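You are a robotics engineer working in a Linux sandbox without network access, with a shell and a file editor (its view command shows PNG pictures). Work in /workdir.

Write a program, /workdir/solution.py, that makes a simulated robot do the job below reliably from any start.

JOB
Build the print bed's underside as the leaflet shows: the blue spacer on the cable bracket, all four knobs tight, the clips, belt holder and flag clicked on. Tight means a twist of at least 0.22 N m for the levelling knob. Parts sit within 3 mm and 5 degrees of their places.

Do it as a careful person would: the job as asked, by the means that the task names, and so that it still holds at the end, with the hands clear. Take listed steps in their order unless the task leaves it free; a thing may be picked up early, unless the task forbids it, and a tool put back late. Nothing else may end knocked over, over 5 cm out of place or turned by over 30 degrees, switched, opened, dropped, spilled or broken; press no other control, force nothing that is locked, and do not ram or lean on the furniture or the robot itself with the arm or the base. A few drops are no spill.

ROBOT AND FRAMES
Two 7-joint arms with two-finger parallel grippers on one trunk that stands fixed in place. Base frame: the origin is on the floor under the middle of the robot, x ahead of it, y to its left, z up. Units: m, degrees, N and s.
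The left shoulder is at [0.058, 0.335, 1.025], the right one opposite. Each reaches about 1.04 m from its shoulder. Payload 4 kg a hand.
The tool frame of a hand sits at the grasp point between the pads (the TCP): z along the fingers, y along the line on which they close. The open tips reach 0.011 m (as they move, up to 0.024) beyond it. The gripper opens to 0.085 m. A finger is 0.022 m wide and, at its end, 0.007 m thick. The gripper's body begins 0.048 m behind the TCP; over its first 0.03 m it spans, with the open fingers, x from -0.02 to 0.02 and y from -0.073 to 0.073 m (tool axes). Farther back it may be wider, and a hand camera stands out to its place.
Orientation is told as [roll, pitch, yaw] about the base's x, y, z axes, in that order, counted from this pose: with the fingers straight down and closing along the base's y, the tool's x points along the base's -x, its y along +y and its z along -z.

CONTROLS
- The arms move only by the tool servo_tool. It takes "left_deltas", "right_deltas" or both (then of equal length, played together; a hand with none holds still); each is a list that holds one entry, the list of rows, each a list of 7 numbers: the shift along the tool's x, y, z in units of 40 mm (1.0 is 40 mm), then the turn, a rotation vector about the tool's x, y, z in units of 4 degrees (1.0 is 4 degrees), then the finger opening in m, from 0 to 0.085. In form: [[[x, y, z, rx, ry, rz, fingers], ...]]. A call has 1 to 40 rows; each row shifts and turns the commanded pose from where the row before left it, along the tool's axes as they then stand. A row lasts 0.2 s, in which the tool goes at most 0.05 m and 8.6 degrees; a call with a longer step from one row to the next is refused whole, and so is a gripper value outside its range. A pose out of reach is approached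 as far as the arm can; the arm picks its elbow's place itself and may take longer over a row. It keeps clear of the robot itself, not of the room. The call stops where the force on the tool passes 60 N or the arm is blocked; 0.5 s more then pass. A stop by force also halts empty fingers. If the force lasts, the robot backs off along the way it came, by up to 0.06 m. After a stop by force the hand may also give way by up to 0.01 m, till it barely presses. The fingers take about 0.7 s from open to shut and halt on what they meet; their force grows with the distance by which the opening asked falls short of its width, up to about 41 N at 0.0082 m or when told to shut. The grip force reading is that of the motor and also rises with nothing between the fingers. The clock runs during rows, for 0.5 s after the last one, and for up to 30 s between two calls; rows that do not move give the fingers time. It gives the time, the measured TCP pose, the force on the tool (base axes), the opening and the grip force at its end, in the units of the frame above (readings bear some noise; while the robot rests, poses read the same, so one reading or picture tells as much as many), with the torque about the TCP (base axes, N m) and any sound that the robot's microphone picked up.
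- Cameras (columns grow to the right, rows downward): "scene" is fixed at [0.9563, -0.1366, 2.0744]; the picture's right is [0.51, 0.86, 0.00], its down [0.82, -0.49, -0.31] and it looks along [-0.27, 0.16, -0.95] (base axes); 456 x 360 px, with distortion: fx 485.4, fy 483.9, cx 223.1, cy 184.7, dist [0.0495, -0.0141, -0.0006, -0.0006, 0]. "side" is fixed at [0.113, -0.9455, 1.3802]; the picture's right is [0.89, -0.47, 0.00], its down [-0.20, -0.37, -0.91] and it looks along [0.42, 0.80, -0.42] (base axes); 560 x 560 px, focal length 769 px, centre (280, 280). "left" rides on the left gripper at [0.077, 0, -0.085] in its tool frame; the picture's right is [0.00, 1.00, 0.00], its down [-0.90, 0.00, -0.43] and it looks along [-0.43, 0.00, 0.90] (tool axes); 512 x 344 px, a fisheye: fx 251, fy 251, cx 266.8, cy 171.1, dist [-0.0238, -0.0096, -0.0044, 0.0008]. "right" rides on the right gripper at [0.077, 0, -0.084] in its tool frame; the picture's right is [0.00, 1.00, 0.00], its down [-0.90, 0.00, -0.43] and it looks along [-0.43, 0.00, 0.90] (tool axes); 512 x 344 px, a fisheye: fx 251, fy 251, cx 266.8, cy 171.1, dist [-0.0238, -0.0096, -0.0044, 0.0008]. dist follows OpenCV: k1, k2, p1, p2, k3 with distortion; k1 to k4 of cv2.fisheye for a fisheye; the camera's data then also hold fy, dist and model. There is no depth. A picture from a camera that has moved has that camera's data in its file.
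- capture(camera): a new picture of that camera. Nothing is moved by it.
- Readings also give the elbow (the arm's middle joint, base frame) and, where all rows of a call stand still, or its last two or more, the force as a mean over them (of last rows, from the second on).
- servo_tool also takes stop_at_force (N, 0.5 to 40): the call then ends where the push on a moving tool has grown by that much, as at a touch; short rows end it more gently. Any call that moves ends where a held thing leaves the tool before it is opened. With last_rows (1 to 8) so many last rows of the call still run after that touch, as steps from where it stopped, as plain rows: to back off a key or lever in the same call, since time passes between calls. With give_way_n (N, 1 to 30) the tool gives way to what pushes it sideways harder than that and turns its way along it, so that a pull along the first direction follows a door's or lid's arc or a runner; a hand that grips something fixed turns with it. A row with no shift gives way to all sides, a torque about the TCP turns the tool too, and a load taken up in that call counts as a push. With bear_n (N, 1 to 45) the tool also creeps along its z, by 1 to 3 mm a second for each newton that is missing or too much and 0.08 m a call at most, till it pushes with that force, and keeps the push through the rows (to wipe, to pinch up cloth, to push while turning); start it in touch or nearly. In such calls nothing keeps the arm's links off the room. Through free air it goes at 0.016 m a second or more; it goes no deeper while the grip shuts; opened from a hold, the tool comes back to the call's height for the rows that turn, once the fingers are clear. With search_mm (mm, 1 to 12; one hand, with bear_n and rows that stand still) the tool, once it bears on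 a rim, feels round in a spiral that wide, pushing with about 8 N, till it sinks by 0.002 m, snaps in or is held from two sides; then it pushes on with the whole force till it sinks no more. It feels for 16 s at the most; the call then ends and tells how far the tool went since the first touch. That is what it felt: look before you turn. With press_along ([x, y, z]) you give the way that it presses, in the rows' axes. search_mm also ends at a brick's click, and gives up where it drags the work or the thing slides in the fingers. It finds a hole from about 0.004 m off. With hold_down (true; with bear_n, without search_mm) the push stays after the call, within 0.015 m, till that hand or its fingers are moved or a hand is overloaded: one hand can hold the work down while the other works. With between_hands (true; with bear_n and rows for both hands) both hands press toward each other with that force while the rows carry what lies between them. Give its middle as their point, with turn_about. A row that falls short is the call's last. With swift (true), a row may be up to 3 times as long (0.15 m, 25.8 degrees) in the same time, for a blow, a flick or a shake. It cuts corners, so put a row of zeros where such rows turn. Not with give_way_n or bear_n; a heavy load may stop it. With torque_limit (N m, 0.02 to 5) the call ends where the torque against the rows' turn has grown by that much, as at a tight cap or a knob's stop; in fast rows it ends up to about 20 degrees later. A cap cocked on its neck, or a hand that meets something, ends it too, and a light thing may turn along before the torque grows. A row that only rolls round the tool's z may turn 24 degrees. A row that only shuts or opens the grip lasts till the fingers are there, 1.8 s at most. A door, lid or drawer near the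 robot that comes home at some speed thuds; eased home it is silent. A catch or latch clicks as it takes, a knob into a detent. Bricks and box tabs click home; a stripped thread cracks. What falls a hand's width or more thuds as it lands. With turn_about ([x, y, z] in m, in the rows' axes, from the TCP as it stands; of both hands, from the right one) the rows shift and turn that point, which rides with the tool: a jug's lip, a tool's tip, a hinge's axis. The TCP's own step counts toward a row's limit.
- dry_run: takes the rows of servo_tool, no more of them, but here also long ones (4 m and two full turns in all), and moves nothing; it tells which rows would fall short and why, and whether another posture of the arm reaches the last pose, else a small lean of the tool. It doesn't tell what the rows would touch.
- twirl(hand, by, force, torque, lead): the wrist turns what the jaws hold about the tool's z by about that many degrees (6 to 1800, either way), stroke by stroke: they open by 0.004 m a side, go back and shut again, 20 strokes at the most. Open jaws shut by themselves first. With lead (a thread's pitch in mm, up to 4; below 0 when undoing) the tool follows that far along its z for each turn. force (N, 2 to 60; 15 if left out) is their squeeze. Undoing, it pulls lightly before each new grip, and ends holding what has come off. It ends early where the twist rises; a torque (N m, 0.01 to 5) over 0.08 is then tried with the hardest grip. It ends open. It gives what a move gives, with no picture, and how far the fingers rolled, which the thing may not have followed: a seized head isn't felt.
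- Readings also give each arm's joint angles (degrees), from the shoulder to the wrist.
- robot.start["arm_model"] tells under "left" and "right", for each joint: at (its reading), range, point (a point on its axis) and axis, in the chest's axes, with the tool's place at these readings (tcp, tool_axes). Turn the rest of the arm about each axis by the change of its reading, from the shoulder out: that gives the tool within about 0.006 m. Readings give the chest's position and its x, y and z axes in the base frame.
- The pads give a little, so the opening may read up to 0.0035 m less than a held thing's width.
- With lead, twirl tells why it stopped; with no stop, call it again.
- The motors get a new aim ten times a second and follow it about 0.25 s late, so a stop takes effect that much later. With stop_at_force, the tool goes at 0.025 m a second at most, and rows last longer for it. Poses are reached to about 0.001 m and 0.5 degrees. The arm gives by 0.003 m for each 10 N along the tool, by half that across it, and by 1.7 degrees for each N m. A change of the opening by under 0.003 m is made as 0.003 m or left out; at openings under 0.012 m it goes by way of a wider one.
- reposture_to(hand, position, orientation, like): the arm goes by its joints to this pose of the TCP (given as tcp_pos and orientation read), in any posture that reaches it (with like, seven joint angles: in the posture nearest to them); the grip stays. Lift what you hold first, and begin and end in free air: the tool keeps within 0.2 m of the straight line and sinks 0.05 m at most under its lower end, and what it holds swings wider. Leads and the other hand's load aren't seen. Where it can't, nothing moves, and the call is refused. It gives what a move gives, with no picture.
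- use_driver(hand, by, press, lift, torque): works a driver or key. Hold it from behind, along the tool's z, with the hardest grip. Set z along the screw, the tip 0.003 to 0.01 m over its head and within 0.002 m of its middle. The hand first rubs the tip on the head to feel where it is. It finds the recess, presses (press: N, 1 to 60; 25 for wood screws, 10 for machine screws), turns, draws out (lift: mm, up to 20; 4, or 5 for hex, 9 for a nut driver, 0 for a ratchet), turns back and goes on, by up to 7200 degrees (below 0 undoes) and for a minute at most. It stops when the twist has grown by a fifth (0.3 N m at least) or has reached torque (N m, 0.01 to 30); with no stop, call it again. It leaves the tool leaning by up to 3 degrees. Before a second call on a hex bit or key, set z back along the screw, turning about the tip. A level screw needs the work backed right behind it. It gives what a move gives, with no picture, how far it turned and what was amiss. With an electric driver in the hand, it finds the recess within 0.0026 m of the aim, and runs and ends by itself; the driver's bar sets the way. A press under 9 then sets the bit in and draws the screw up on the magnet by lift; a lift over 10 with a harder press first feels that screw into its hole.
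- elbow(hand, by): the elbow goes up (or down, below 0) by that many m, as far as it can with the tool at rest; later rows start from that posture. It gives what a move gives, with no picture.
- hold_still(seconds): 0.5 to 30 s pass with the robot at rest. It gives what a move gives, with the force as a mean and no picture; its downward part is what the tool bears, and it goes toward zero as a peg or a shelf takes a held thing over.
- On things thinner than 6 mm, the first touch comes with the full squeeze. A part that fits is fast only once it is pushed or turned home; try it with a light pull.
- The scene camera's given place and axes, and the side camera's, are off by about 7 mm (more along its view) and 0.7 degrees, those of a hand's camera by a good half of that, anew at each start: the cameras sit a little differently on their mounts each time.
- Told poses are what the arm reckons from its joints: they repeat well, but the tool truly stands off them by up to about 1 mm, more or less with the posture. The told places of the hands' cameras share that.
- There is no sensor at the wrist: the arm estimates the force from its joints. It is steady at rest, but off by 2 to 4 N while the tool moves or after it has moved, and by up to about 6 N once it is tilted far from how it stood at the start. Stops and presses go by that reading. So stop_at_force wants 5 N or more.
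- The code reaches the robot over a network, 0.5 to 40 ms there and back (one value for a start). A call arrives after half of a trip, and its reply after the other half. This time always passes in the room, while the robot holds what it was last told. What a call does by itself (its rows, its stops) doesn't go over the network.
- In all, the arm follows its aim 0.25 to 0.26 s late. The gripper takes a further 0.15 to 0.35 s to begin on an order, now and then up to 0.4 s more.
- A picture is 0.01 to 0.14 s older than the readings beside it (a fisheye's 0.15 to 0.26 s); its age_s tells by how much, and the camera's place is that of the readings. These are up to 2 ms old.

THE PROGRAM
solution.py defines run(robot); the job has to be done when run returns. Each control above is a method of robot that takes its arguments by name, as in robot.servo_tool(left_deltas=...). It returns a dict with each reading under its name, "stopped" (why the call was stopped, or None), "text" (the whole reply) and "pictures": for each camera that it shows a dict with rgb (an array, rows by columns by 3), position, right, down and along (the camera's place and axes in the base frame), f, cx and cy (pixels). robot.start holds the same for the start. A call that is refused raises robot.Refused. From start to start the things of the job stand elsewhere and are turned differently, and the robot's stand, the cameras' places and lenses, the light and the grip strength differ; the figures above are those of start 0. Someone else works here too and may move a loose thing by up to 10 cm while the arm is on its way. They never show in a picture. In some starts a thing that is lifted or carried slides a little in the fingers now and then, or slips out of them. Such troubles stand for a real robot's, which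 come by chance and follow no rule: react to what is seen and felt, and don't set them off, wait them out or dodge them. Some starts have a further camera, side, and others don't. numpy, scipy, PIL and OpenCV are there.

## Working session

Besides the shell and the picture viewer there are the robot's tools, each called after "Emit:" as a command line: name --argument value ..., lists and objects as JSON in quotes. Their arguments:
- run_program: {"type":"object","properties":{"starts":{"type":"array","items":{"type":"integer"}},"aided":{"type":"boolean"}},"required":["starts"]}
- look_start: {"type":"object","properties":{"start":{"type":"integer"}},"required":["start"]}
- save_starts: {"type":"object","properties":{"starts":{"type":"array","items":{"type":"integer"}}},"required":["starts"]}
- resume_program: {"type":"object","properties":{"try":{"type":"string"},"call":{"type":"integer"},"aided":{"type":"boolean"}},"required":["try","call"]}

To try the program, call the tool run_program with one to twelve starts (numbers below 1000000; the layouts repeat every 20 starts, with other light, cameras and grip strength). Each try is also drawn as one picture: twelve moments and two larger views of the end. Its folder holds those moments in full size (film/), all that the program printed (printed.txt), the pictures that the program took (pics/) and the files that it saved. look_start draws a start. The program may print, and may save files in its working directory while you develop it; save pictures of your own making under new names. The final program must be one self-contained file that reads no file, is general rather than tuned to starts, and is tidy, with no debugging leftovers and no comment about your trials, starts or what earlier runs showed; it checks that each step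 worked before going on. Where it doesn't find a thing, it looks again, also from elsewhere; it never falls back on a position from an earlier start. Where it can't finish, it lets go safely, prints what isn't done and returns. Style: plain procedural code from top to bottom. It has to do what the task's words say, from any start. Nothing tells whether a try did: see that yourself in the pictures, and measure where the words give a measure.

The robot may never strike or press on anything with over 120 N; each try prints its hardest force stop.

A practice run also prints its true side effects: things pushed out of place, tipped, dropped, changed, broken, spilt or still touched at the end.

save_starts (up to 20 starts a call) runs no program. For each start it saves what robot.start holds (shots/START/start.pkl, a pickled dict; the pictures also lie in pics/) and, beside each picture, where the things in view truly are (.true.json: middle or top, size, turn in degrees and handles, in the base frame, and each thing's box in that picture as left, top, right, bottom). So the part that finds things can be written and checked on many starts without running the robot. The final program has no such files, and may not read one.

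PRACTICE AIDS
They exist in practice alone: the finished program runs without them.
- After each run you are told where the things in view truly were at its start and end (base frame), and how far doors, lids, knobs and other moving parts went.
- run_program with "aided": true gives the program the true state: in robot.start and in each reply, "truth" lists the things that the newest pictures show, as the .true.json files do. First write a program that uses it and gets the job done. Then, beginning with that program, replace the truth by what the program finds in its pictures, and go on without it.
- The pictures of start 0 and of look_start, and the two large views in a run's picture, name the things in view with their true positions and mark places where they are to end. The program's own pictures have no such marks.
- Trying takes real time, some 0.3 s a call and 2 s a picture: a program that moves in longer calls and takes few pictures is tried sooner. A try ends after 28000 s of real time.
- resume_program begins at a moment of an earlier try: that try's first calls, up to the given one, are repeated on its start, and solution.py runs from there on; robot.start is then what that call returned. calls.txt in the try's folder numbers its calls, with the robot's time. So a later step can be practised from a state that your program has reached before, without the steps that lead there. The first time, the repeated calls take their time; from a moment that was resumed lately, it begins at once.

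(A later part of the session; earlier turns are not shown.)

View /workdir/tmp/sc0.png

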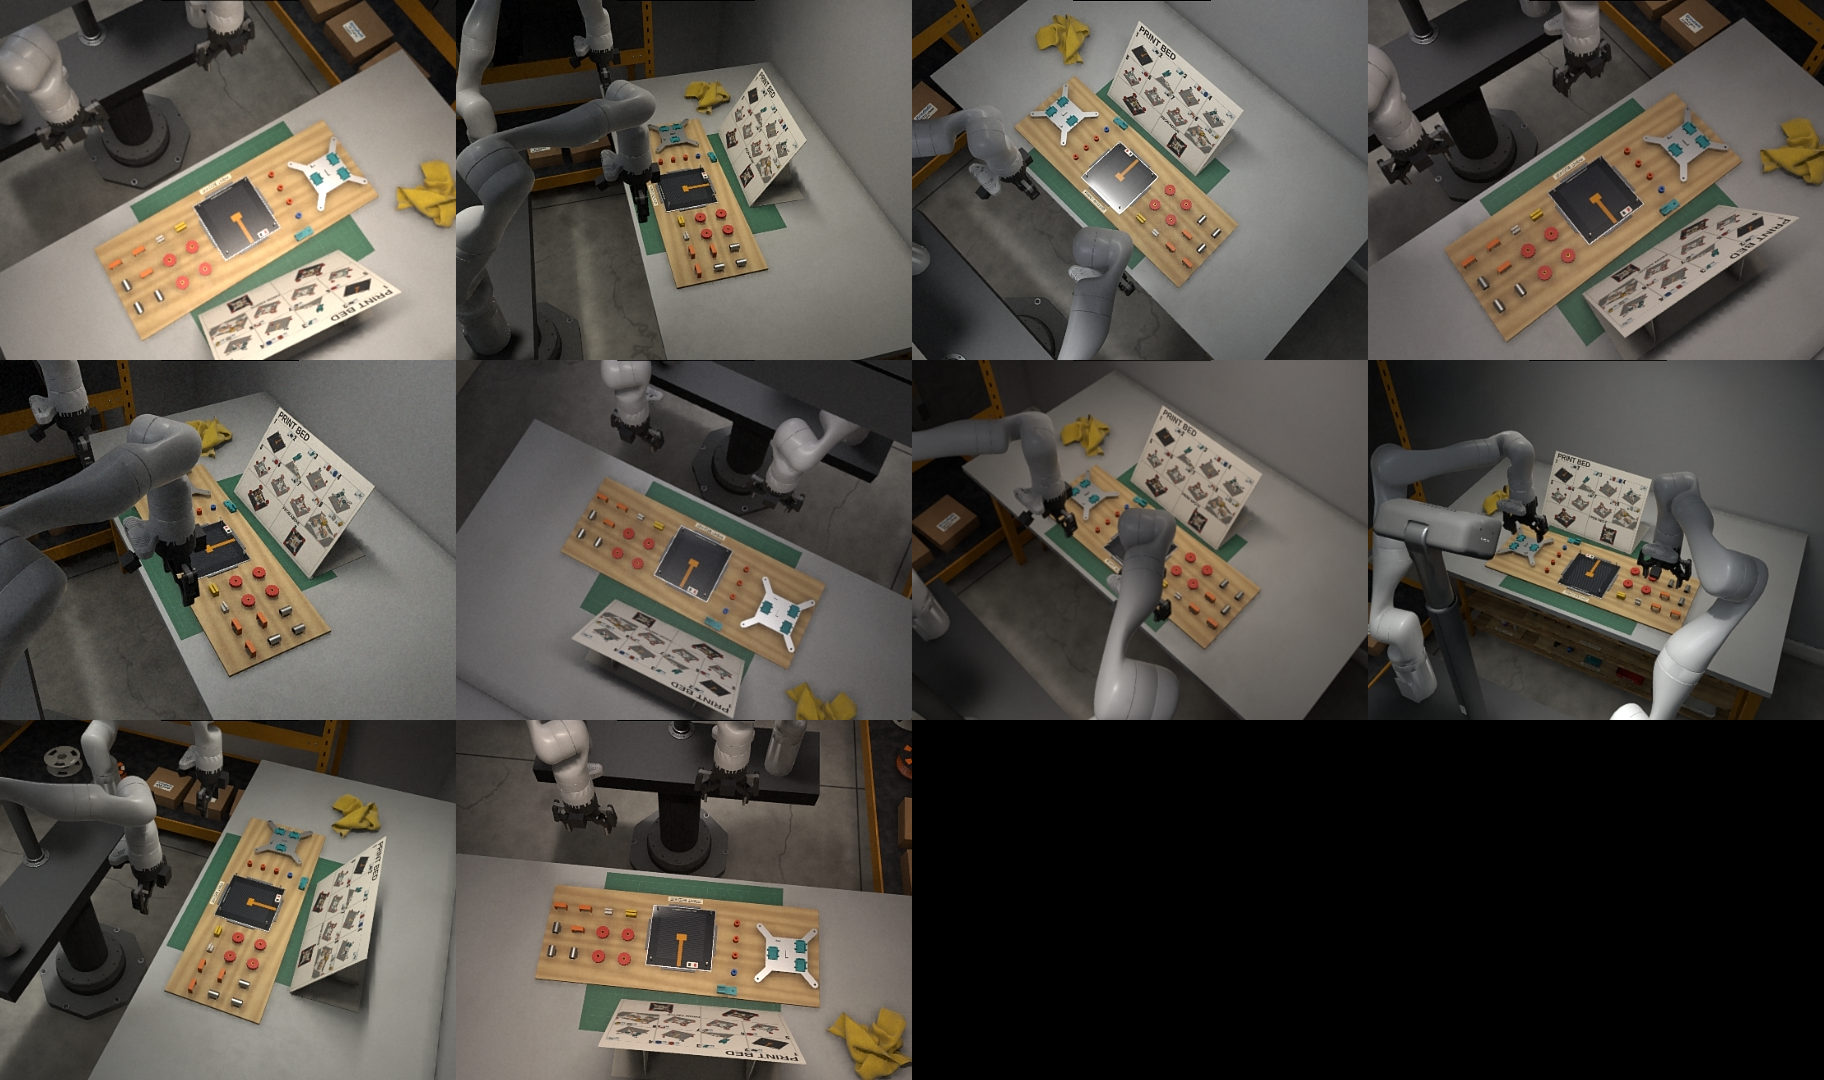

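View /workdir/tmp/sc1.png

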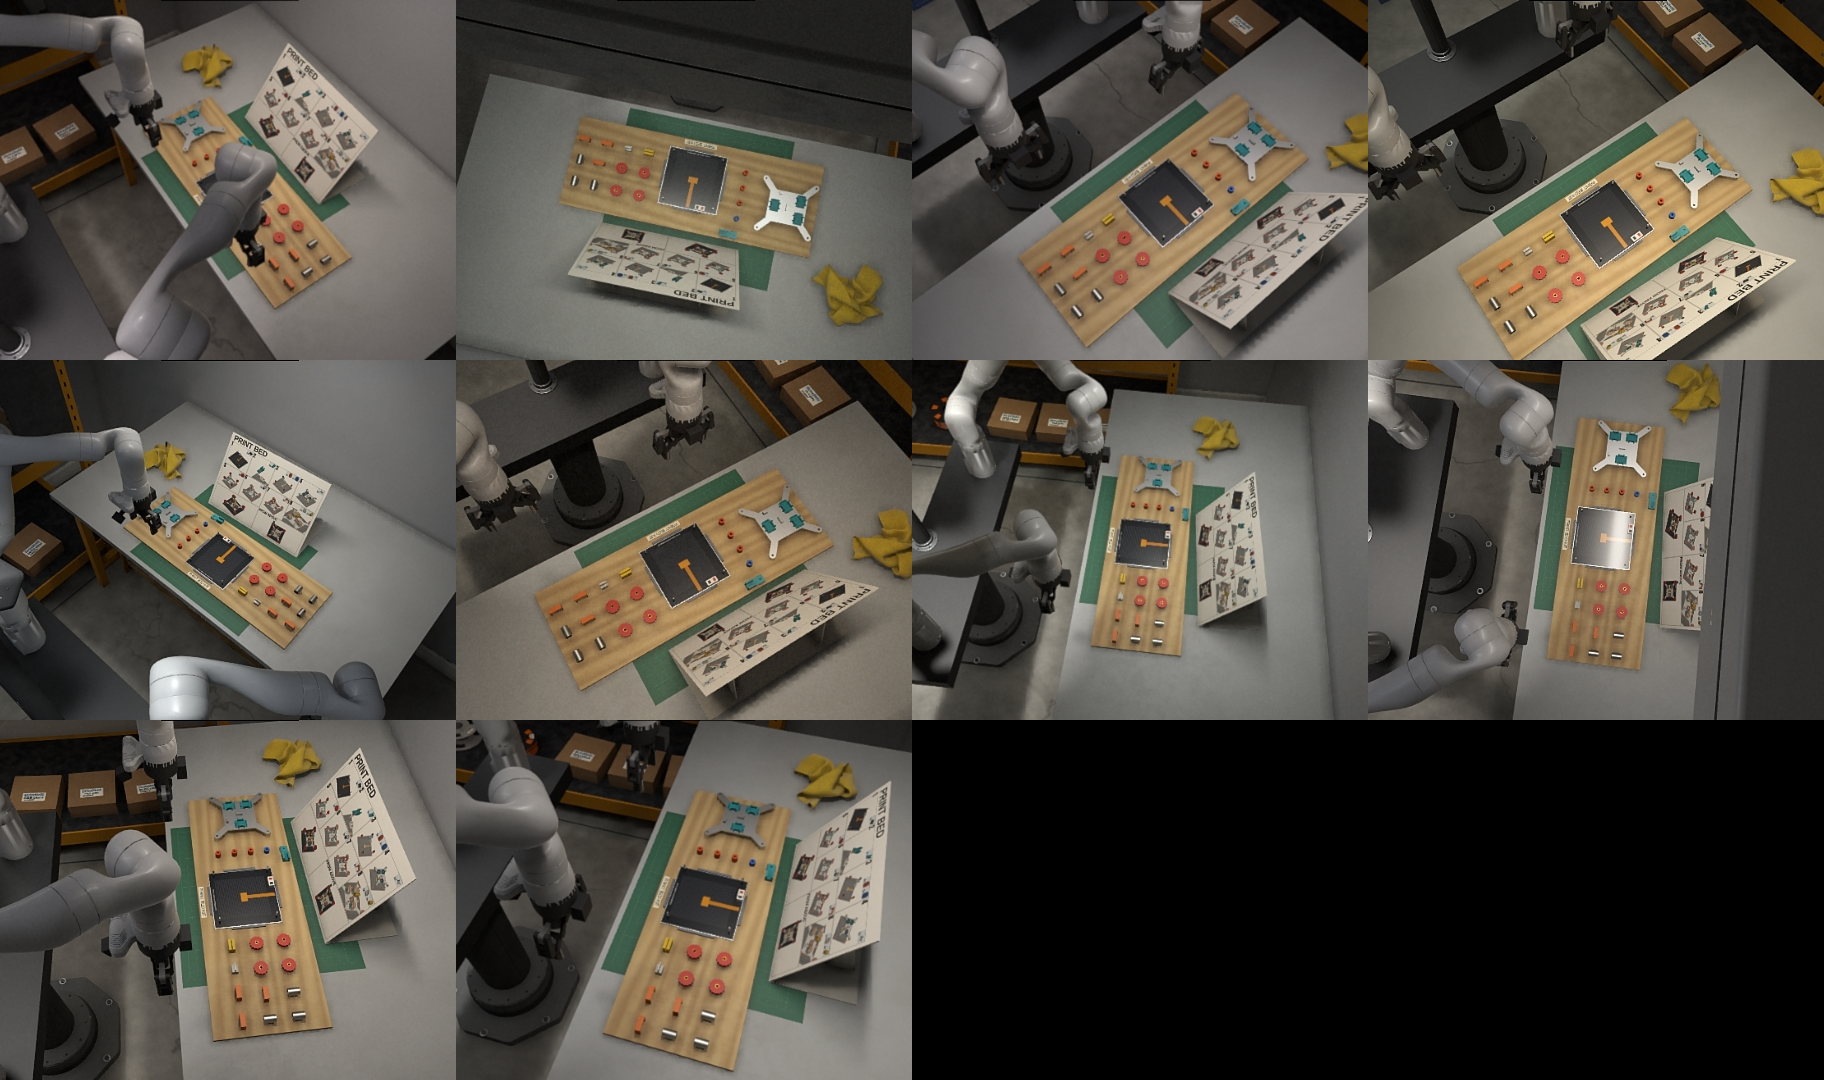

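```bash
cd /workdir; python3 - <<'E'
import json,pickle,glob
allk={}
for i in range(20):
    for f in glob.glob(f'/workdir/shots/{i}/pics/*.true.json'):
        for t in json.load(open(f))['things']:
            allk.setdefault((t['name'],tuple(t['centre']),t['yaw'],t['tilt']),set()).add(i)
for k in sorted(allk): print(k,len(allk[k]))
for i in range(20):
    d=pickle.load(open(f'/workdir/shots/{i}/start.pkl','rb'))
    p=d['pictures']['left'];q=d['pictures']['right']
    print(i,p['f'],p['cx'],p['cy'],p['dist'],q['f'],q['cx'],q['cy'],list(d['pictures']), d['left_joint angles'],d['right_joint angles'])
E
python3 -c "
from PIL import Image
W=Image.new('RGB',(512*3,344*3))
for k,i in enumerate([0,1,3,5,7,8,12,14,19]):
    W.paste(Image.open(f'shots/{i}/pics/000_left.png'),((k%3)*512,(k//3)*344))
W.save('tmp/a.png')"
```

```text
('bearing clip', (0.637, -0.272, 0.762), -90.0, 0) 20
('bearing clip', (0.637, -0.202, 0.762), -90.0, 0) 20
('bearing clip', (0.701, -0.212, 0.762), -90.0, 0) 20
('bed carriage', (0.715, 0.363, 0.767), -90.0, 0) 20
('cable bracket', (0.827, 0.209, 0.758), -180.0, 0) 20
('levelling knob', (0.701, -0.143, 0.757), -90.0, 0) 20
('levelling knob', (0.701, -0.073, 0.757), -90.0, 0) 20
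('levelling knob', (0.771, -0.143, 0.757), -90.0, 0) 20
('levelling knob', (0.771, -0.073, 0.757), -90.0, 0) 20
('linear bearing', (0.701, -0.273, 0.76), -90.0, 4) 20
('linear bearing', (0.769, -0.273, 0.76), -90.0, 4) 20
('linear bearing', (0.769, -0.213, 0.76), -90.0, 4) 20
('long bed spacer', (0.636, 0.225, 0.758), -90.0, 0) 20
('long bed spacer', (0.683, 0.225, 0.758), -90.0, 0) 20
('long bed spacer', (0.73, 0.225, 0.758), -90.0, 0) 20
('short bed spacer', (0.777, 0.225, 0.756), -90.0, 0) 20
0 251.0 266.8 171.1 [-0.0238 -0.0096 -0.0044  0.0008] 251.0 266.8 171.1 ['scene', 'right', 'left', 'side'] [-27.6, 19.5, -65.9, 88.2, 17.8, 83.9, 141.0] [-11.5, 16.6, -46.3, 85.4, 12.1, 82.9, 145.0]
1 251.0 266.8 171.1 [-0.0238 -0.0096 -0.0044  0.0008] 251.0 266.8 171.1 ['scene', 'right', 'left', 'side'] [-28.4, 24.2, -57.7, 81.4, 20.4, 85.4, 151.4] [-28.2, 29.9, -64.7, 82.9, 26.9, 84.0, 143.7]
2 251.0 266.8 171.1 [-0.0238 -0.0096 -0.0044  0.0008] 251.0 266.8 171.1 ['scene', 'right', 'left', 'side'] [-1.3, 16.3, -33.8, 87.5, 9.1, 79.0, 146.9] [-8.7, 17.8, -44.8, 84.7, 12.5, 82.7, 143.7]
3 251.0 266.8 171.1 [-0.0238 -0.0096 -0.0044  0.0008] 251.0 266.8 171.1 ['scene', 'right', 'left', 'side'] [-5.9, 32.3, -41.3, 82.8, 21.6, 73.0, 142.7] [-22.2, 32.7, -58.7, 87.4, 28.4, 76.0, 140.6]
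4 251.0 266.8 171.1 [-0.0238 -0.0096 -0.0044  0.0008] 251.0 266.8 171.1 ['scene', 'right', 'left', 'side'] [-1.0, 15.2, -32.4, 86.1, 8.2, 81.2, 148.2] [-26.8, 31.6, -65.3, 83.3, 28.7, 83.1, 141.4]
5 251.0 266.8 171.1 [-0.0238 -0.0096 -0.0044  0.0008] 251.0 266.8 171.1 ['scene', 'right', 'left', 'side'] [-10.3, 29.2, -41.8, 85.0, 19.9, 73.4, 146.4] [-13.3, 33.3, -51.2, 83.6, 26.2, 75.6, 140.1]
6 251.0 266.8 171.1 [-0.0238 -0.0096 -0.0044  0.0008] 251.0 266.8 171.1 ['scene', 'right', 'left', 'side'] [5.6, 17.7, -28.7, 83.5, 8.5, 80.9, 145.4] [-22.1, 19.7, -60.8, 87.2, 17.1, 83.1, 140.6]
7 251.0 266.8 171.1 [-0.0238 -0.0096 -0.0044  0.0008] 251.0 266.8 171.1 ['scene', 'right', 'left', 'side'] [-10.1, 26.6, -41.2, 79.3, 17.4, 80.5, 149.1] [-28.7, 29.8, -65.8, 81.2, 26.9, 86.0, 143.8]
8 251.0 266.8 171.1 [-0.0238 -0.0096 -0.0044  0.0008] 251.0 266.8 171.1 ['scene', 'right', 'left', 'side'] [-7.8, 28.7, -38.7, 84.0, 18.2, 73.7, 147.4] [-13.6, 31.6, -50.6, 82.0, 24.5, 77.8, 142.0]
9 251.0 266.8 171.1 [-0.0238 -0.0096 -0.0044  0.0008] 251.0 266.8 171.1 ['scene', 'right', 'left', 'side'] [3.2, 17.3, -30.2, 86.5, 8.8, 78.6, 146.1] [-8.0, 32.6, -45.2, 81.3, 23.2, 75.7, 141.6]
10 251.0 266.8 171.1 [-0.0238 -0.0096 -0.0044  0.0008] 251.0 266.8 171.1 ['scene', 'right', 'left', 'side'] [-9.2, 24.4, -34.0, 86.0, 13.8, 73.8, 153.5] [-17.0, 27.9, -51.6, 78.8, 21.7, 83.3, 146.3]
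11 251.0 266.8 171.1 [-0.0238 -0.0096 -0.0044  0.0008] 251.0 266.8 171.1 ['scene', 'right', 'left', 'side'] [-18.8, 29.0, -51.1, 86.1, 22.9, 75.8, 145.6] [0.6, 17.4, -34.8, 81.6, 9.9, 84.2, 144.9]
12 251.0 266.8 171.1 [-0.0238 -0.0096 -0.0044  0.0008] 251.0 266.8 171.1 ['scene', 'right', 'left', 'side'] [-12.9, 33.7, -43.9, 80.0, 23.4, 75.6, 148.1] [-11.0, 30.6, -47.5, 79.7, 22.5, 79.3, 143.4]
13 251.0 266.8 171.1 [-0.0238 -0.0096 -0.0044  0.0008] 251.0 266.8 171.1 ['scene', 'right', 'left', 'side'] [-30.3, 16.3, -64.0, 88.4, 14.6, 84.4, 145.8] [-34.3, 33.0, -75.3, 83.0, 31.8, 87.9, 140.2]
14 251.0 266.8 171.1 [-0.0238 -0.0096 -0.0044  0.0008] 251.0 266.8 171.1 ['scene', 'right', 'left', 'side'] [-19.2, 29.2, -52.6, 84.7, 23.4, 77.5, 145.1] [-42.4, 6.0, 1.4, 98.8, -0.2, 75.2, -136.1]
15 251.0 266.8 171.1 [-0.0238 -0.0096 -0.0044  0.0008] 251.0 266.8 171.1 ['scene', 'right', 'left', 'side'] [-5.1, 30.6, -39.9, 79.8, 19.6, 76.5, 144.5] [-25.6, 30.2, -58.9, 88.6, 26.5, 76.1, 143.6]
16 251.0 266.8 171.1 [-0.0238 -0.0096 -0.0044  0.0008] 251.0 266.8 171.1 ['scene', 'right', 'left', 'side'] [-9.2, 34.9, -49.4, 81.6, 26.6, 75.6, 138.4] [-33.2, 33.0, -70.5, 88.7, 31.4, 80.6, 140.4]
17 251.0 266.8 171.1 [-0.0238 -0.0096 -0.0044  0.0008] 251.0 266.8 171.1 ['scene', 'right', 'left', 'side'] [-6.3, 28.4, -40.7, 76.1, 18.4, 81.9, 146.6] [-25.8, 32.6, -67.0, 81.0, 29.9, 85.5, 140.0]
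18 251.0 266.8 171.1 [-0.0238 -0.0096 -0.0044  0.0008] 251.0 266.8 171.1 ['scene', 'right', 'left', 'side'] [-7.5, 29.8, -42.8, 78.7, 20.1, 79.2, 144.9] [-26.7, 30.9, -63.0, 85.2, 27.7, 80.7, 142.5]
19 251.0 266.8 171.1 [-0.0238 -0.0096 -0.0044  0.0008] 251.0 266.8 171.1 ['scene', 'right', 'left', 'side'] [-10.4, 28.2, -40.8, 85.0, 18.8, 73.7, 147.6] [-21.7, 33.8, -58.9, 88.1, 29.6, 74.9, 139.2]
```

View /workdir/tmp/a.png

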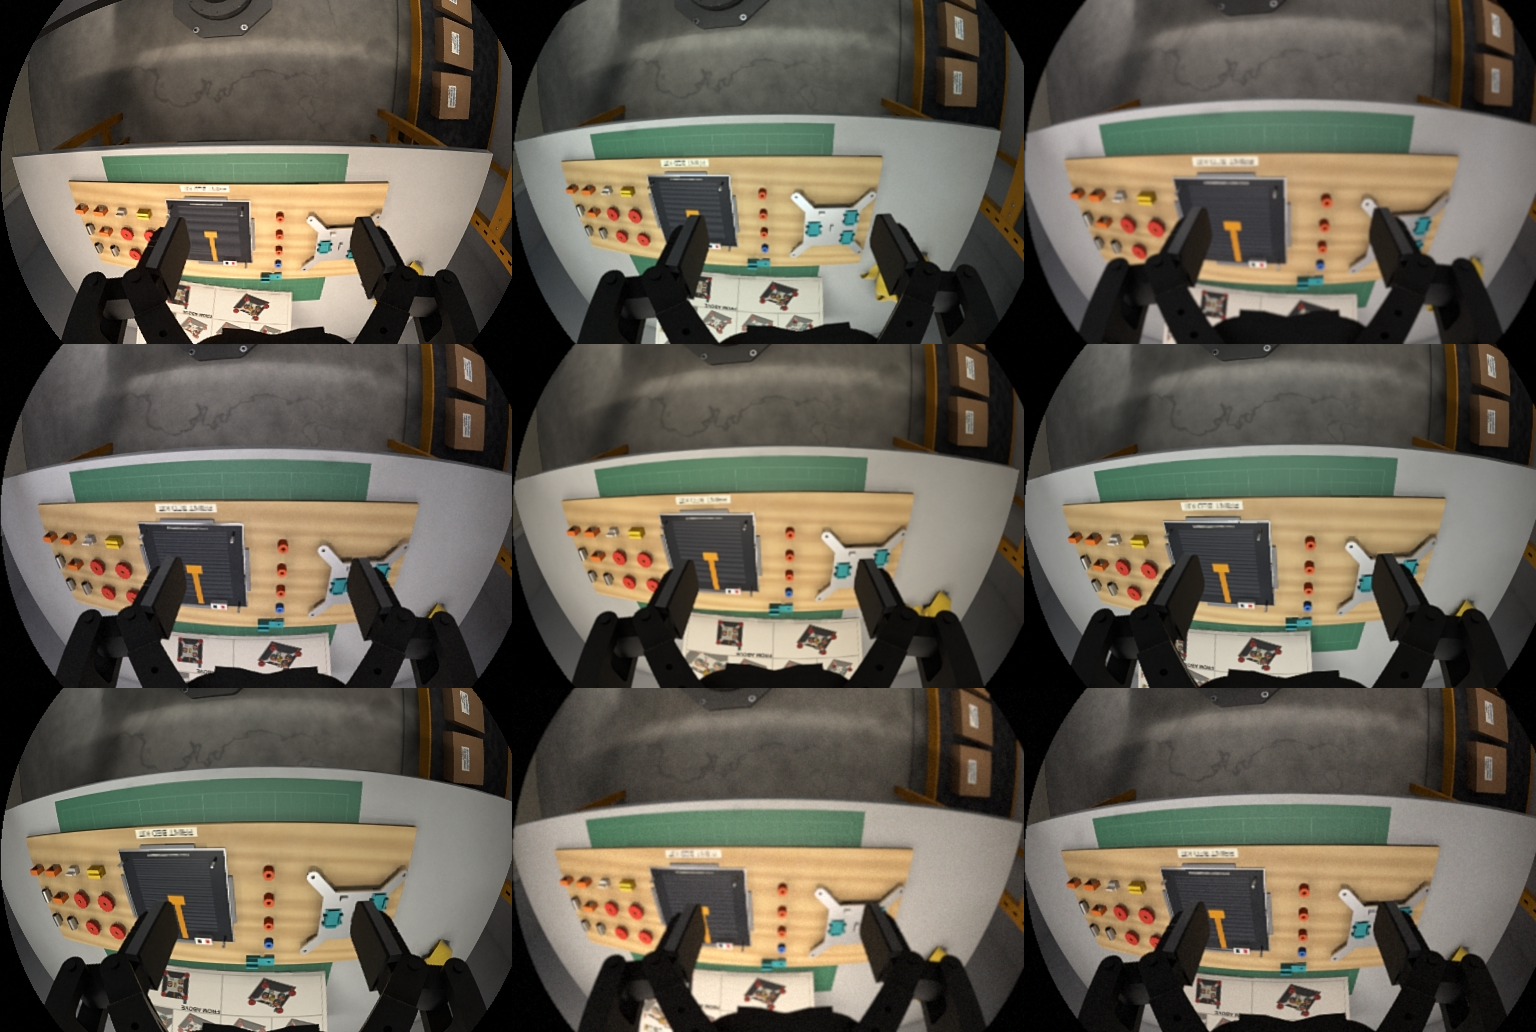

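```bash
cd /workdir; cat > geo.py <<'E'
import numpy as np, cv2, json, pickle
from PIL import Image
def axes(p): return np.array([p['right'],p['down'],p['along']],float)
def project(p,P):
    P=np.asarray(P,float); q=(P-np.array(p['position']))@axes(p).T
    x,y,z=q[...,0],q[...,1],q[...,2]; fy=p.get('fy',p['f'])
    if p.get('model')=='fisheye':
        r=np.hypot(x,y)+1e-12; t=np.arctan2(r,z); k=p['dist']
        td=t*(1+k[0]*t**2+k[1]*t**4+k[2]*t**6+k[3]*t**8)
        a,b=x/r*td,y/r*td
    else:
        a,b=x/z,y/z
        if 'dist' in p:
            k=p['dist']; r2=a*a+b*b; s=1+k[0]*r2+k[1]*r2**2+k[4]*r2**3
            a,b=a*s+2*k[2]*a*b+k[3]*(r2+2*a*a), b*s+k[2]*(r2+2*b*b)+2*k[3]*a*b
    return np.stack([p['cx']+p['f']*a,p['cy']+fy*b],-1)
def ray(p,uv):
    uv=np.asarray(uv,float); fy=p.get('fy',p['f'])
    a,b=(uv[...,0]-p['cx'])/p['f'],(uv[...,1]-p['cy'])/fy
    if p.get('model')=='fisheye':
        td=np.hypot(a,b)+1e-12; t=td.copy(); k=p['dist']
        for _ in range(20): t=td/(1+k[0]*t**2+k[1]*t**4+k[2]*t**6+k[3]*t**8)
        d=np.stack([a/td*np.sin(t),b/td*np.sin(t),np.cos(t)],-1)
    else:
        x,y=a,b
        if 'dist' in p:
            k=p['dist']
            for _ in range(20):
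                r2=x*x+y*y; s=1+k[0]*r2+k[1]*r2**2+k[4]*r2**3
                x,y=(a-2*k[2]*x*y-k[3]*(r2+2*x*x))/s,(b-k[2]*(r2+2*y*y)-2*k[3]*x*y)/s
        d=np.stack([x,y,np.ones_like(x)],-1); d/=np.linalg.norm(d,axis=-1,keepdims=True)
    return d@axes(p)
def onz(p,uv,z):
    d=ray(p,uv); o=np.array(p['position']); return o+d*((z-o[2])/d[...,2])[...,None]
def tri(obs):
    A=np.zeros((3,3));b=np.zeros(3)
    for p,uv in obs:
        d=ray(p,uv);M=np.eye(3)-np.outer(d,d);A+=M;b+=M@np.array(p['position'])
    return np.linalg.solve(A,b)
def load(path):
    p=json.load(open(path.replace('.png','.json'))); p['rgb']=np.array(Image.open(path).convert('RGB')); return p
def ortho(p,c,z,half,res):
    n=int(round(2*half/res)); g=(np.arange(n)-(n-1)/2)*res
    X,Y=np.meshgrid(c[0]-g,c[1]-g,indexing='ij')
    uv=project(p,np.stack([X,Y,np.full_like(X,z)],-1)).astype(np.float32)
    return cv2.remap(p['rgb'],uv[...,0],uv[...,1],cv2.INTER_CUBIC)
E
python3 - <<'E'
import sys; sys.path.insert(0,'/workdir')
from geo import *
sd=load('/workdir/shots/0/pics/000_side.png'); sc=load('/workdir/shots/0/pics/000_scene.png')
print(onz(sd,[346,264],.743),onz(sd,[462,364.4],.743))
print(tri([(sd,[419.4,134]),(sc,[402,291])]))
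ims=[]
for i in [0,2,3,5,9,11,12,13,15,17,18,19]:
    sc=load(f'/workdir/shots/{i}/pics/000_scene.png')
    ims.append(ortho(sc,[.72,.08],.755,.16,.0008))
Image.fromarray(np.vstack([np.hstack(ims[k*4:k*4+4]) for k in range(3)])).save('/workdir/tmp/a.png')
E
```

```text
[0.90817875 0.27450082 0.743     ] [ 0.85944189 -0.14818445  0.743     ]
[1.05810249 0.25303015 1.00055301]
```

View /workdir/tmp/a.png

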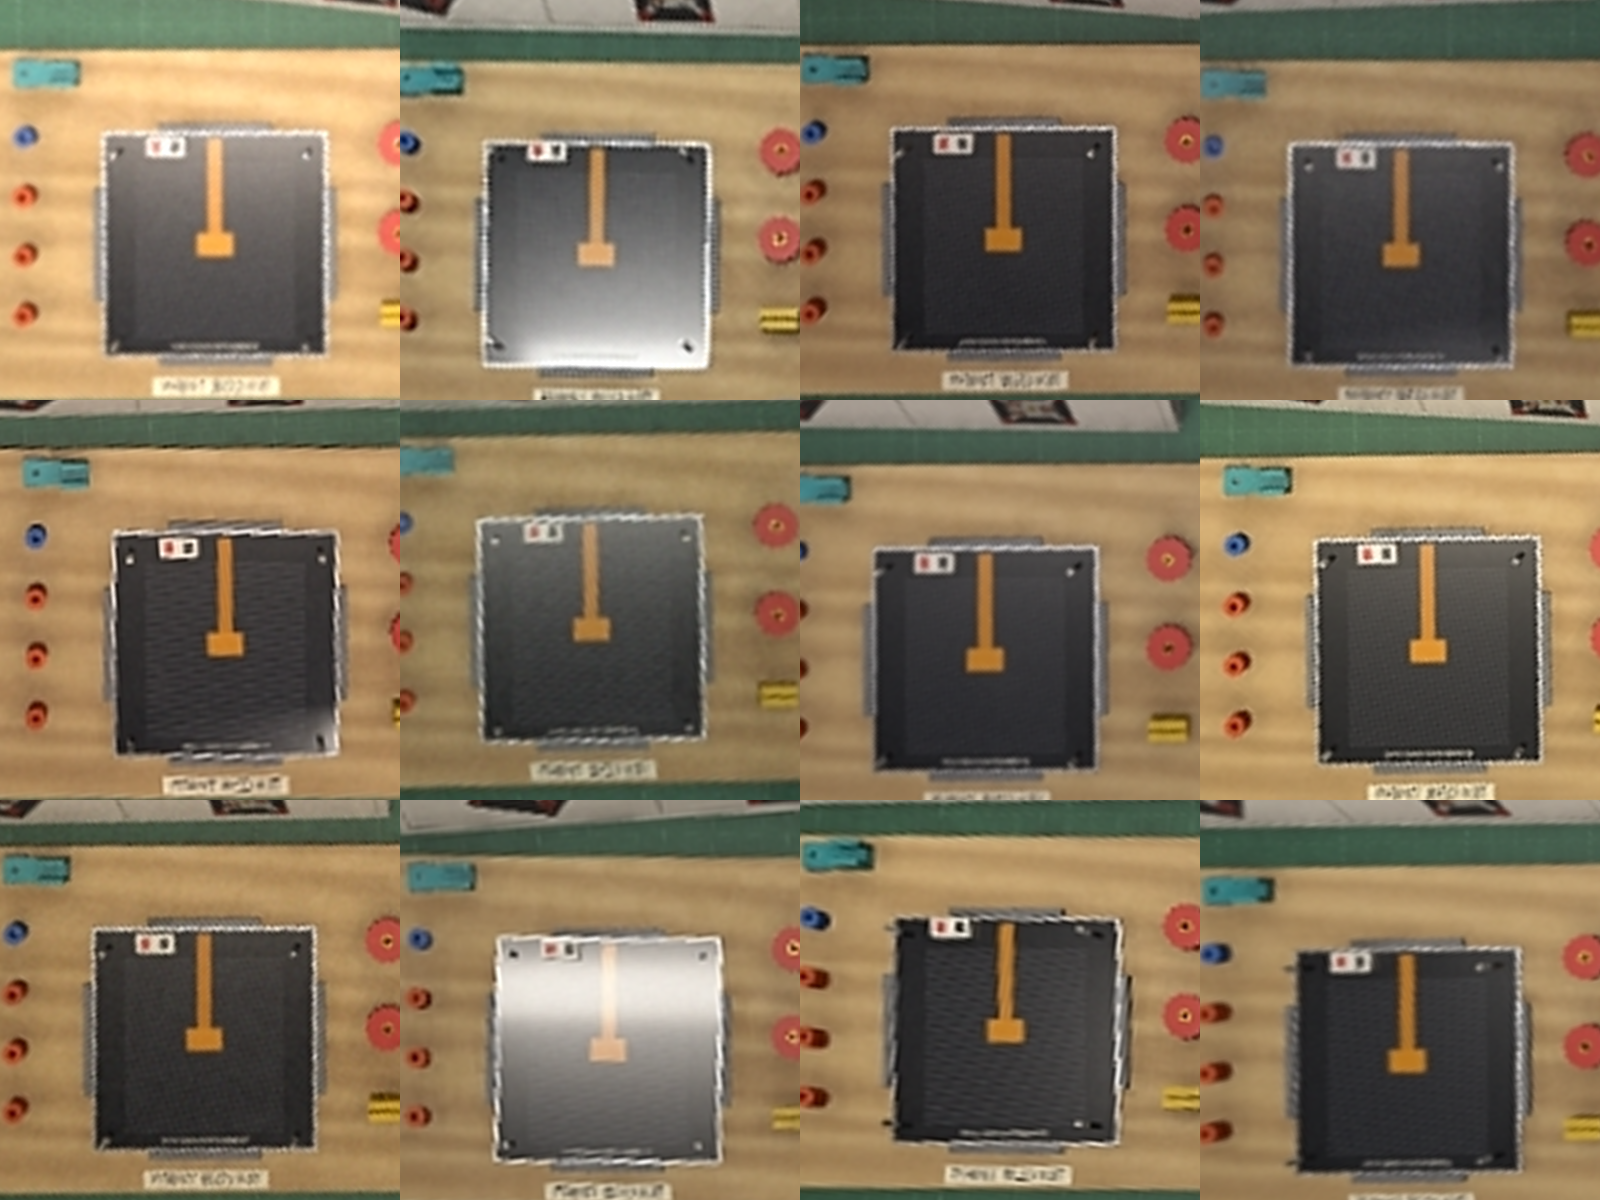

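```bash
cd /workdir; cat > base0.py <<'E'
import numpy as np, pickle
from scipy.spatial.transform import Rotation as Rot
R0=np.diag([-1.,1,-1])
S={}
def ori(r=0,p=0,y=0): return Rot.from_euler('xyz',[r,p,y],degrees=True).as_matrix()@R0
def note(r):
    S.update({k:v for k,v in r.items() if k!='pictures'}); return r
def pose(h): return np.array(S[h+'_tcp_pos']),ori(*S[h+'_orientation'])
def rows_to(p,R,p1,R1,g,step=.04,turn=7):
    rv=Rot.from_matrix(R.T@R1).as_rotvec(); d=np.asarray(p1)-p
    n=int(max(1,np.ceil(np.linalg.norm(d)/step),np.ceil(np.degrees(np.linalg.norm(rv))/turn)))
    rows=[]
    for i in range(n):
        rows.append([*(R.T@d/n/.04),*(np.degrees(rv)/n/4),g]); R=R@Rot.from_rotvec(rv/n).as_matrix()
    return [[float(v) for v in r] for r in rows]
def move(robot,h,p1,R1=None,g=.085,step=.04,**k):
    p,R=pose(h)
    rows=rows_to(p,R,p1,R if R1 is None else R1,g,step)
    for i in range(0,len(rows),40):
        r=note(robot.servo_tool(**{h+'_deltas':[rows[i:i+40]]},**k))
    print(h,'to',np.round(p1,4),'got',S[h+'_tcp_pos'],S[h+'_orientation'],'F',S[h+'_contact_force'],'gap',S[h+'_finger_gap'],S[h+'_finger_force'],'t',S['time_s'],r['stopped'],list(r.get('pictures',{})))
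    return r
CAM=np.array([.077,0,-.085]); ALONG=np.array([-.43,0,.903])
def look(robot,h,target,R,dist,g=.085):
    p=np.array(target)-R@ALONG*dist-R@CAM
    move(robot,h,p,R,g)
    return note(robot.capture(camera=h))
E
cat base0.py > solution.py; cat >> solution.py <<'E'
def run(robot):
    note(robot.start)
    print(robot.start.get('truth'))
    A=np.array([.908,.2745,.743]);B=np.array([.859,-.148,.743]);C=np.array([1.058,.253,1.0])
    u=B-A;v=C-A
    move(robot,'left',[.45,.4,1.05],ori())
    R=ori(0,-34,-6)
    move(robot,'right',[.7,0,1.0],R)
    for b,a in [(.80,.12),(.80,.37),(.80,.62),(.80,.87),(.52,.87),(.52,.62),(.52,.37),(.52,.12),(.25,.25),(.25,.75)]:
        r=look(robot,'right',A+a*u+b*v,R,.155)
    print(r['text'])
    move(robot,'right',[.7,0,.95],ori())
    r=move(robot,'right',[.7,0,.95],ori())
    print(r['text'], r.keys())
    for t in [(.72,.07),(.64,-.07),(.64,-.14),(.64,-.24),(.735,-.11),(.735,-.25)]:
        look(robot,'right',[*t,.76],ori(),.17)
    move(robot,'right',[.5,-.3,1.0],ori())
    for t in [(.72,.36),(.66,.225),(.76,.225),(.81,.21)]:
        look(robot,'left',[*t,.76],ori(),.17)
E
```

```text
(no output)
```

Emit:
run_program --starts '[0]' --aided true

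```text
start 0: the program ran to its end; ended at 39 s after 45 calls; force stops 0; side effects: none; picture: runs/002_start0/film.png
truly, at the start (base frame, m): cable bracket middle [0.827, 0.209, 0.758], turned -180.0 degrees; short bed spacer middle [0.777, 0.225, 0.756], turned -90.0 degrees; long bed spacer middle [0.73, 0.225, 0.758], turned -90.0 degrees; long bed spacer middle [0.683, 0.225, 0.758], turned -90.0 degrees; long bed spacer middle [0.636, 0.225, 0.758], turned -90.0 degrees; bed carriage middle [0.715, 0.363, 0.767], turned -90.0 degrees; linear bearing middle [0.769, -0.213, 0.76], turned -90.0 degrees; linear bearing middle [0.769, -0.273, 0.76], turned -90.0 degrees; linear bearing middle [0.701, -0.273, 0.76], turned -90.0 degrees; levelling knob middle [0.771, -0.073, 0.757], turned -90.0 degrees; levelling knob middle [0.771, -0.143, 0.757], turned -90.0 degrees; levelling knob middle [0.701, -0.073, 0.757], turned -90.0 degrees; levelling knob middle [0.701, -0.143, 0.757], turned -90.0 degrees; bearing clip middle [0.637, -0.202, 0.762], turned -90.0 degrees; bearing clip middle [0.637, -0.272, 0.762], turned -90.0 degrees; bearing clip middle [0.701, -0.212, 0.762], turned -90.0 degrees
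truly, at the end (base frame, m): cable bracket middle [0.827, 0.209, 0.758], turned -180.0 degrees; short bed spacer middle [0.777, 0.225, 0.756], turned -90.0 degrees; long bed spacer middle [0.73, 0.225, 0.758], turned -90.0 degrees; long bed spacer middle [0.683, 0.225, 0.758], turned -90.0 degrees; long bed spacer middle [0.636, 0.225, 0.758], turned -90.0 degrees; bed carriage middle [0.715, 0.363, 0.767], turned -90.0 degrees; linear bearing middle [0.769, -0.213, 0.76], turned -90.0 degrees; linear bearing middle [0.769, -0.273, 0.76], turned -90.0 degrees; linear bearing middle [0.701, -0.273, 0.76], turned -90.0 degrees; levelling knob middle [0.771, -0.073, 0.757], turned -90.0 degrees; levelling knob middle [0.771, -0.143, 0.757], turned -90.0 degrees; levelling knob middle [0.701, -0.073, 0.757], turned -90.0 degrees; levelling knob middle [0.701, -0.143, 0.757], turned -90.0 degrees; bearing clip middle [0.637, -0.202, 0.762], turned -90.0 degrees; bearing clip middle [0.637, -0.272, 0.762], turned -90.0 degrees; bearing clip middle [0.701, -0.212, 0.762], turned -90.0 degrees
0.9175]
right_orientation: [-0.2, -12.5, -2.1]
right_contact_force: [-0.3, 0.8, 0.5]
right_torque: [-0.04, 0.14, -0.08]
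right_finger_gap: 0.0853
right_finger_force: 0.1
right_joint angles: [26.1, 74.3, -27.2, 2.0, 33.1, 93.1, 151.8]
right_elbow: [0.4258, -0.1578, 1.1411]
right hand out of reach, approached as far as the arm can: row 1 (row 1: joint 4 at its end (1 is at the shoulder); short by 0.009 m and 2.0 degrees)
right joints allow a turn about the tool's z of: [320.0, -20.0]
chest position: [0.0, -0.0, 1.0249]
chest axes: [[1.0, 0.0, 0.0], [0.0, 1.0, 0.0], [0.0, 0.0, 1.0]] dict_keys(['stopped', 'text', 'time_s', 'left_tcp_pos', 'left_orientation', 'left_contact_force', 'left_torque', 'left_finger_gap', 'left_finger_force', 'left_joint angles', 'left_elbow', 'right_tcp_pos', 'right_orientation', 'right_contact_force', 'right_torque', 'right_finger_gap', 'right_finger_force', 'right_joint angles', 'right_elbow', 'right hand out of reach, approached as far as the arm can', "right joints allow a turn about the tool's z of", 'chest position', 'chest axes', 'truth', 'pictures'])
right to [0.7239 0.07   0.8285] got [0.7563, -0.0101, 0.9097] [-0.1, -11.8, -1.7] F [-0.1, -0.1, 1.1] gap 0.0853 0.1 t 20.7 None []
right to [ 0.6439 -0.07    0.8285] got [0.6436, -0.0703, 0.8285] [0.2, 0.0, 0.1] F [0.1, 0.9, -0.9] gap 0.0853 0.0 t 22.9 None []
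right to [ 0.6439 -0.14    0.8285] got [0.6439, -0.14, 0.8282] [0.2, 0.0, 0.0] F [0.8, -0.7, -0.5] gap 0.0853 0.1 t 24.6 None []
right to [ 0.6439 -0.24    0.8285] got [0.6434, -0.2398, 0.829] [-0.1, 0.0, -0.4] F [1.1, 0.7, -0.9] gap 0.0853 0.1 t 25.9 None []
right to [ 0.7389 -0.11    0.8285] got [0.7392, -0.1105, 0.8282] [-0.3, -0.1, 0.0] F [0.1, -0.1, 0.5] gap 0.0853 0.2 t 28.3 None []
right to [ 0.7389 -0.25    0.8285] got [0.7386, -0.2489, 0.8282] [0.2, 0.3, 0.3] F [-0.6, 0.0, 0.0] gap 0.0853 0.0 t 29.7 None []
right to [ 0.5 -0.3  1. ] got [0.4988, -0.3005, 1.0] [-0.2, -0.3, 0.0] F [0.3, -0.3, -0.4] gap 0.0853 0.1 t 31.9 None []
left to [0.7239 0.36   0.8285] got [0.725, 0.3632, 0.8299] [0.0, -0.2, 0.0] F [1.1, 0.5, -0.6] gap 0.0853 0.0 t 35.0 None []
left to [0.6639 0.225  0.8285] got [0.6639, 0.223, 0.8278] [0.0, -0.1, 0.0] F [1.1, -0.2, 0.9] gap 0.0853 0.1 t 37.0 None []
left to [0.7639 0.225  0.8285] got [0.7628, 0.2248, 0.8273] [0.2, 0.4, -0.1] F [1.0, 0.8, -0.1] gap 0.0853 0.0 t 38.3 None []
left to [0.8139 0.21   0.8285] got [0.778, 0.2209, 0.8282] [0.2, 0.0, 0.1] F [1.6, 0.2, 0.4] gap 0.0853 0.0 t 39.4 None []
```

```bash
cd /workdir; ls runs/002_start0 runs/002_start0/pics | head -80; cut -c1-260 runs/002_start0/printed.txt | head -40; cat runs/002_start0/calls.txt | head -5 | cut -c1-200
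```

```text
runs/002_start0:
calls.txt
film
film.png
pics
printed.txt
solution.py

runs/002_start0/pics:
000_left.json
000_left.png
000_right.json
000_right.png
000_scene.json
000_scene.png
000_side.json
000_side.png
005_right.json
005_right.png
007_right.json
007_right.png
009_right.json
009_right.png
011_right.json
011_right.png
014_right.json
014_right.png
016_right.json
016_right.png
018_right.json
018_right.png
020_right.json
020_right.png
022_right.json
022_right.png
025_right.json
025_right.png
029_right.json
029_right.png
032_right.json
032_right.png
034_right.json
034_right.png
036_right.json
036_right.png
039_right.json
039_right.png
041_right.json
041_right.png
045_left.json
045_left.png
047_left.json
047_left.png
049_left.json
049_left.png
051_left.json
051_left.png
[{'name': 'cable bracket', 'centre': [0.827, 0.209, 0.758], 'size': [0.02, 0.052, 0.018], 'yaw': -180.0, 'tilt': 0, 'foot_top_z': [0.749, 0.767]}, {'name': 'short bed spacer', 'centre': [0.777, 0.225, 0.756], 'size': [0.016, 0.016, 0.014], 'yaw': -90.0, 'tilt'
left to [0.45 0.4  1.05] got [0.4501, 0.4, 1.0506] [-0.1, 0.0, 0.0] F [1.6, 0.4, 0.5] gap 0.0853 0.1 t 2.5 None []
right to [0.7 0.  1. ] got [0.6995, 0.0001, 1.0005] [0.1, -34.0, -6.2] F [-0.7, -0.3, 1.6] gap 0.0853 0.1 t 4.8 None []
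right to [1.0001 0.2089 1.    ] got [0.7943, 0.066, 0.9996] [0.2, -34.2, -6.2] F [-0.8, 0.6, 1.4] gap 0.0853 0.1 t 6.7 None []
right to [0.9878 0.1033 1.    ] got [0.7962, 0.0656, 0.9994] [0.3, -34.3, -6.2] F [-0.3, 1.3, 1.5] gap 0.0853 0.1 t 7.6 None []
right to [ 0.9756 -0.0023  1.    ] got [0.8032, 0.0612, 0.9993] [0.9, -34.6, -6.2] F [-0.1, 1.4, 0.1] gap 0.0853 0.0 t 9.0 None []
right to [ 0.9633 -0.108   1.    ] got [0.8215, 0.0383, 0.9988] [0.7, -35.1, -6.0] F [-0.5, 2.1, -1.0] gap 0.0853 0.1 t 10.3 None []
right to [ 0.9213 -0.1019  0.928 ] got [0.886, -0.0558, 0.9504] [0.7, -34.6, -6.0] F [0.2, 2.5, -0.6] gap 0.0853 0.1 t 12.1 None []
right to [0.9336 0.0037 0.928 ] got [0.8867, -0.054, 0.9492] [0.7, -34.8, -6.0] F [0.1, 1.3, 0.3] gap 0.0853 0.0 t 13.0 None []
right to [0.9458 0.1093 0.928 ] got [0.8863, -0.0503, 0.9483] [0.8, -34.9, -6.0] F [0.2, 1.5, 1.0] gap 0.0853 0.0 t 13.9 None []
right to [0.9581 0.2149 0.928 ] got [0.8867, -0.0472, 0.9486] [1.0, -35.1, -6.0] F [0.3, 0.2, 0.4] gap 0.0853 0.1 t 14.8 None []
right to [0.9112 0.1658 0.8586] got [0.8863, -0.0388, 0.9443] [1.0, -35.5, -5.9] F [-0.5, 2.0, 0.3] gap 0.0853 0.0 t 16.0 None []
right to [ 0.8867 -0.0454  0.8586] got [0.8859, -0.0459, 0.8591] [0.1, -33.8, -6.0] F [-1.1, 2.0, 0.1] gap 0.0853 0.1 t 17.2 None []
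taken
right to [0.7  0.   0.95] got [0.7817, -0.0212, 0.9081] [-0.4, -15.6, -2.7] F [0.8, -0.6, -0.2] gap 0.0853 0.1 t 18.8 None []
right to [0.7  0.   0.95] got [0.7609, -0.0178, 0.9175] [-0.2, -12.5, -2.1] F [-0.3, 0.8, 0.5] gap 0.0853 0.1 t 19.9 None []
time_s: 19.9
left_tcp_pos: [0.4496, 0.3989, 1.0503]
left_orientation: [-0.1, 0.0, 0.0]
left_contact_force: [1.1, 0.1, 1.1]
left_torque: [-0.02, 0.15, 0.24]
left_finger_gap: 0.0853
left_finger_force: 0.2
left_joint angles: [-55.6, 24.8, -66.8, 90.0, 22.9, 80.5, 166.9]
left_elbow: [0.149, 0.4762, 1.4089]
right_tcp_pos: [0.7609, -0.0178, 0.9175]
right_orientation: [-0.2, -12.5, -2.1]
right_contact_force: [-0.3, 0.8, 0.5]
right_torque: [-0.04, 0.14, -0.08]
right_finger_gap: 0.0853
right_finger_force: 0.1
right_joint angles: [26.1, 74.3, -27.2, 2.0, 33.1, 93.1, 151.8]
right_elbow: [0.4258, -0.1578, 1.1411]
right hand out of reach, approached as far as the arm can: row 1 (row 1: joint 4 at its end (1 is at the shoulder); short by 0.009 m and 2.0 degrees)
right joints allow a turn about the tool's z of: [320.0, -20.0]
chest position: [0.0, -0.0, 1.0249]
chest axes: [[1.0, 0.0, 0.0], [0.0, 1.0, 0.0], [0.0, 0.0, 1.0]] dict_keys(['stopped', 'text', 'time_s', 'left_tcp_pos', 'left_orientation', 'left_contact_force', 'left_torque', 'left_finger_gap', 'left_finger_force', 'left_joint angles', 'left_elbow', 'right_t
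right to [0.7239 0.07   0.8285] got [0.7563, -0.0101, 0.9097] [-0.1, -11.8, -1.7] F [-0.1, -0.1, 1.1] gap 0.0853 0.1 t 20.7 None []
right to [ 0.6439 -0.07    0.8285] got [0.6436, -0.0703, 0.8285] [0.2, 0.0, 0.1] F [0.1, 0.9, -0.9] gap 0.0853 0.0 t 22.9 None []
right to [ 0.6439 -0.14    0.8285] got [0.6439, -0.14, 0.8282] [0.2, 0.0, 0.0] F [0.8, -0.7, -0.5] gap 0.0853 0.1 t 24.6 None []
1 2.5 s servo_tool
2 4.8 s servo_tool
3 6.7 s servo_tool
4 6.8 s capture
5 7.6 s servo_tool
```

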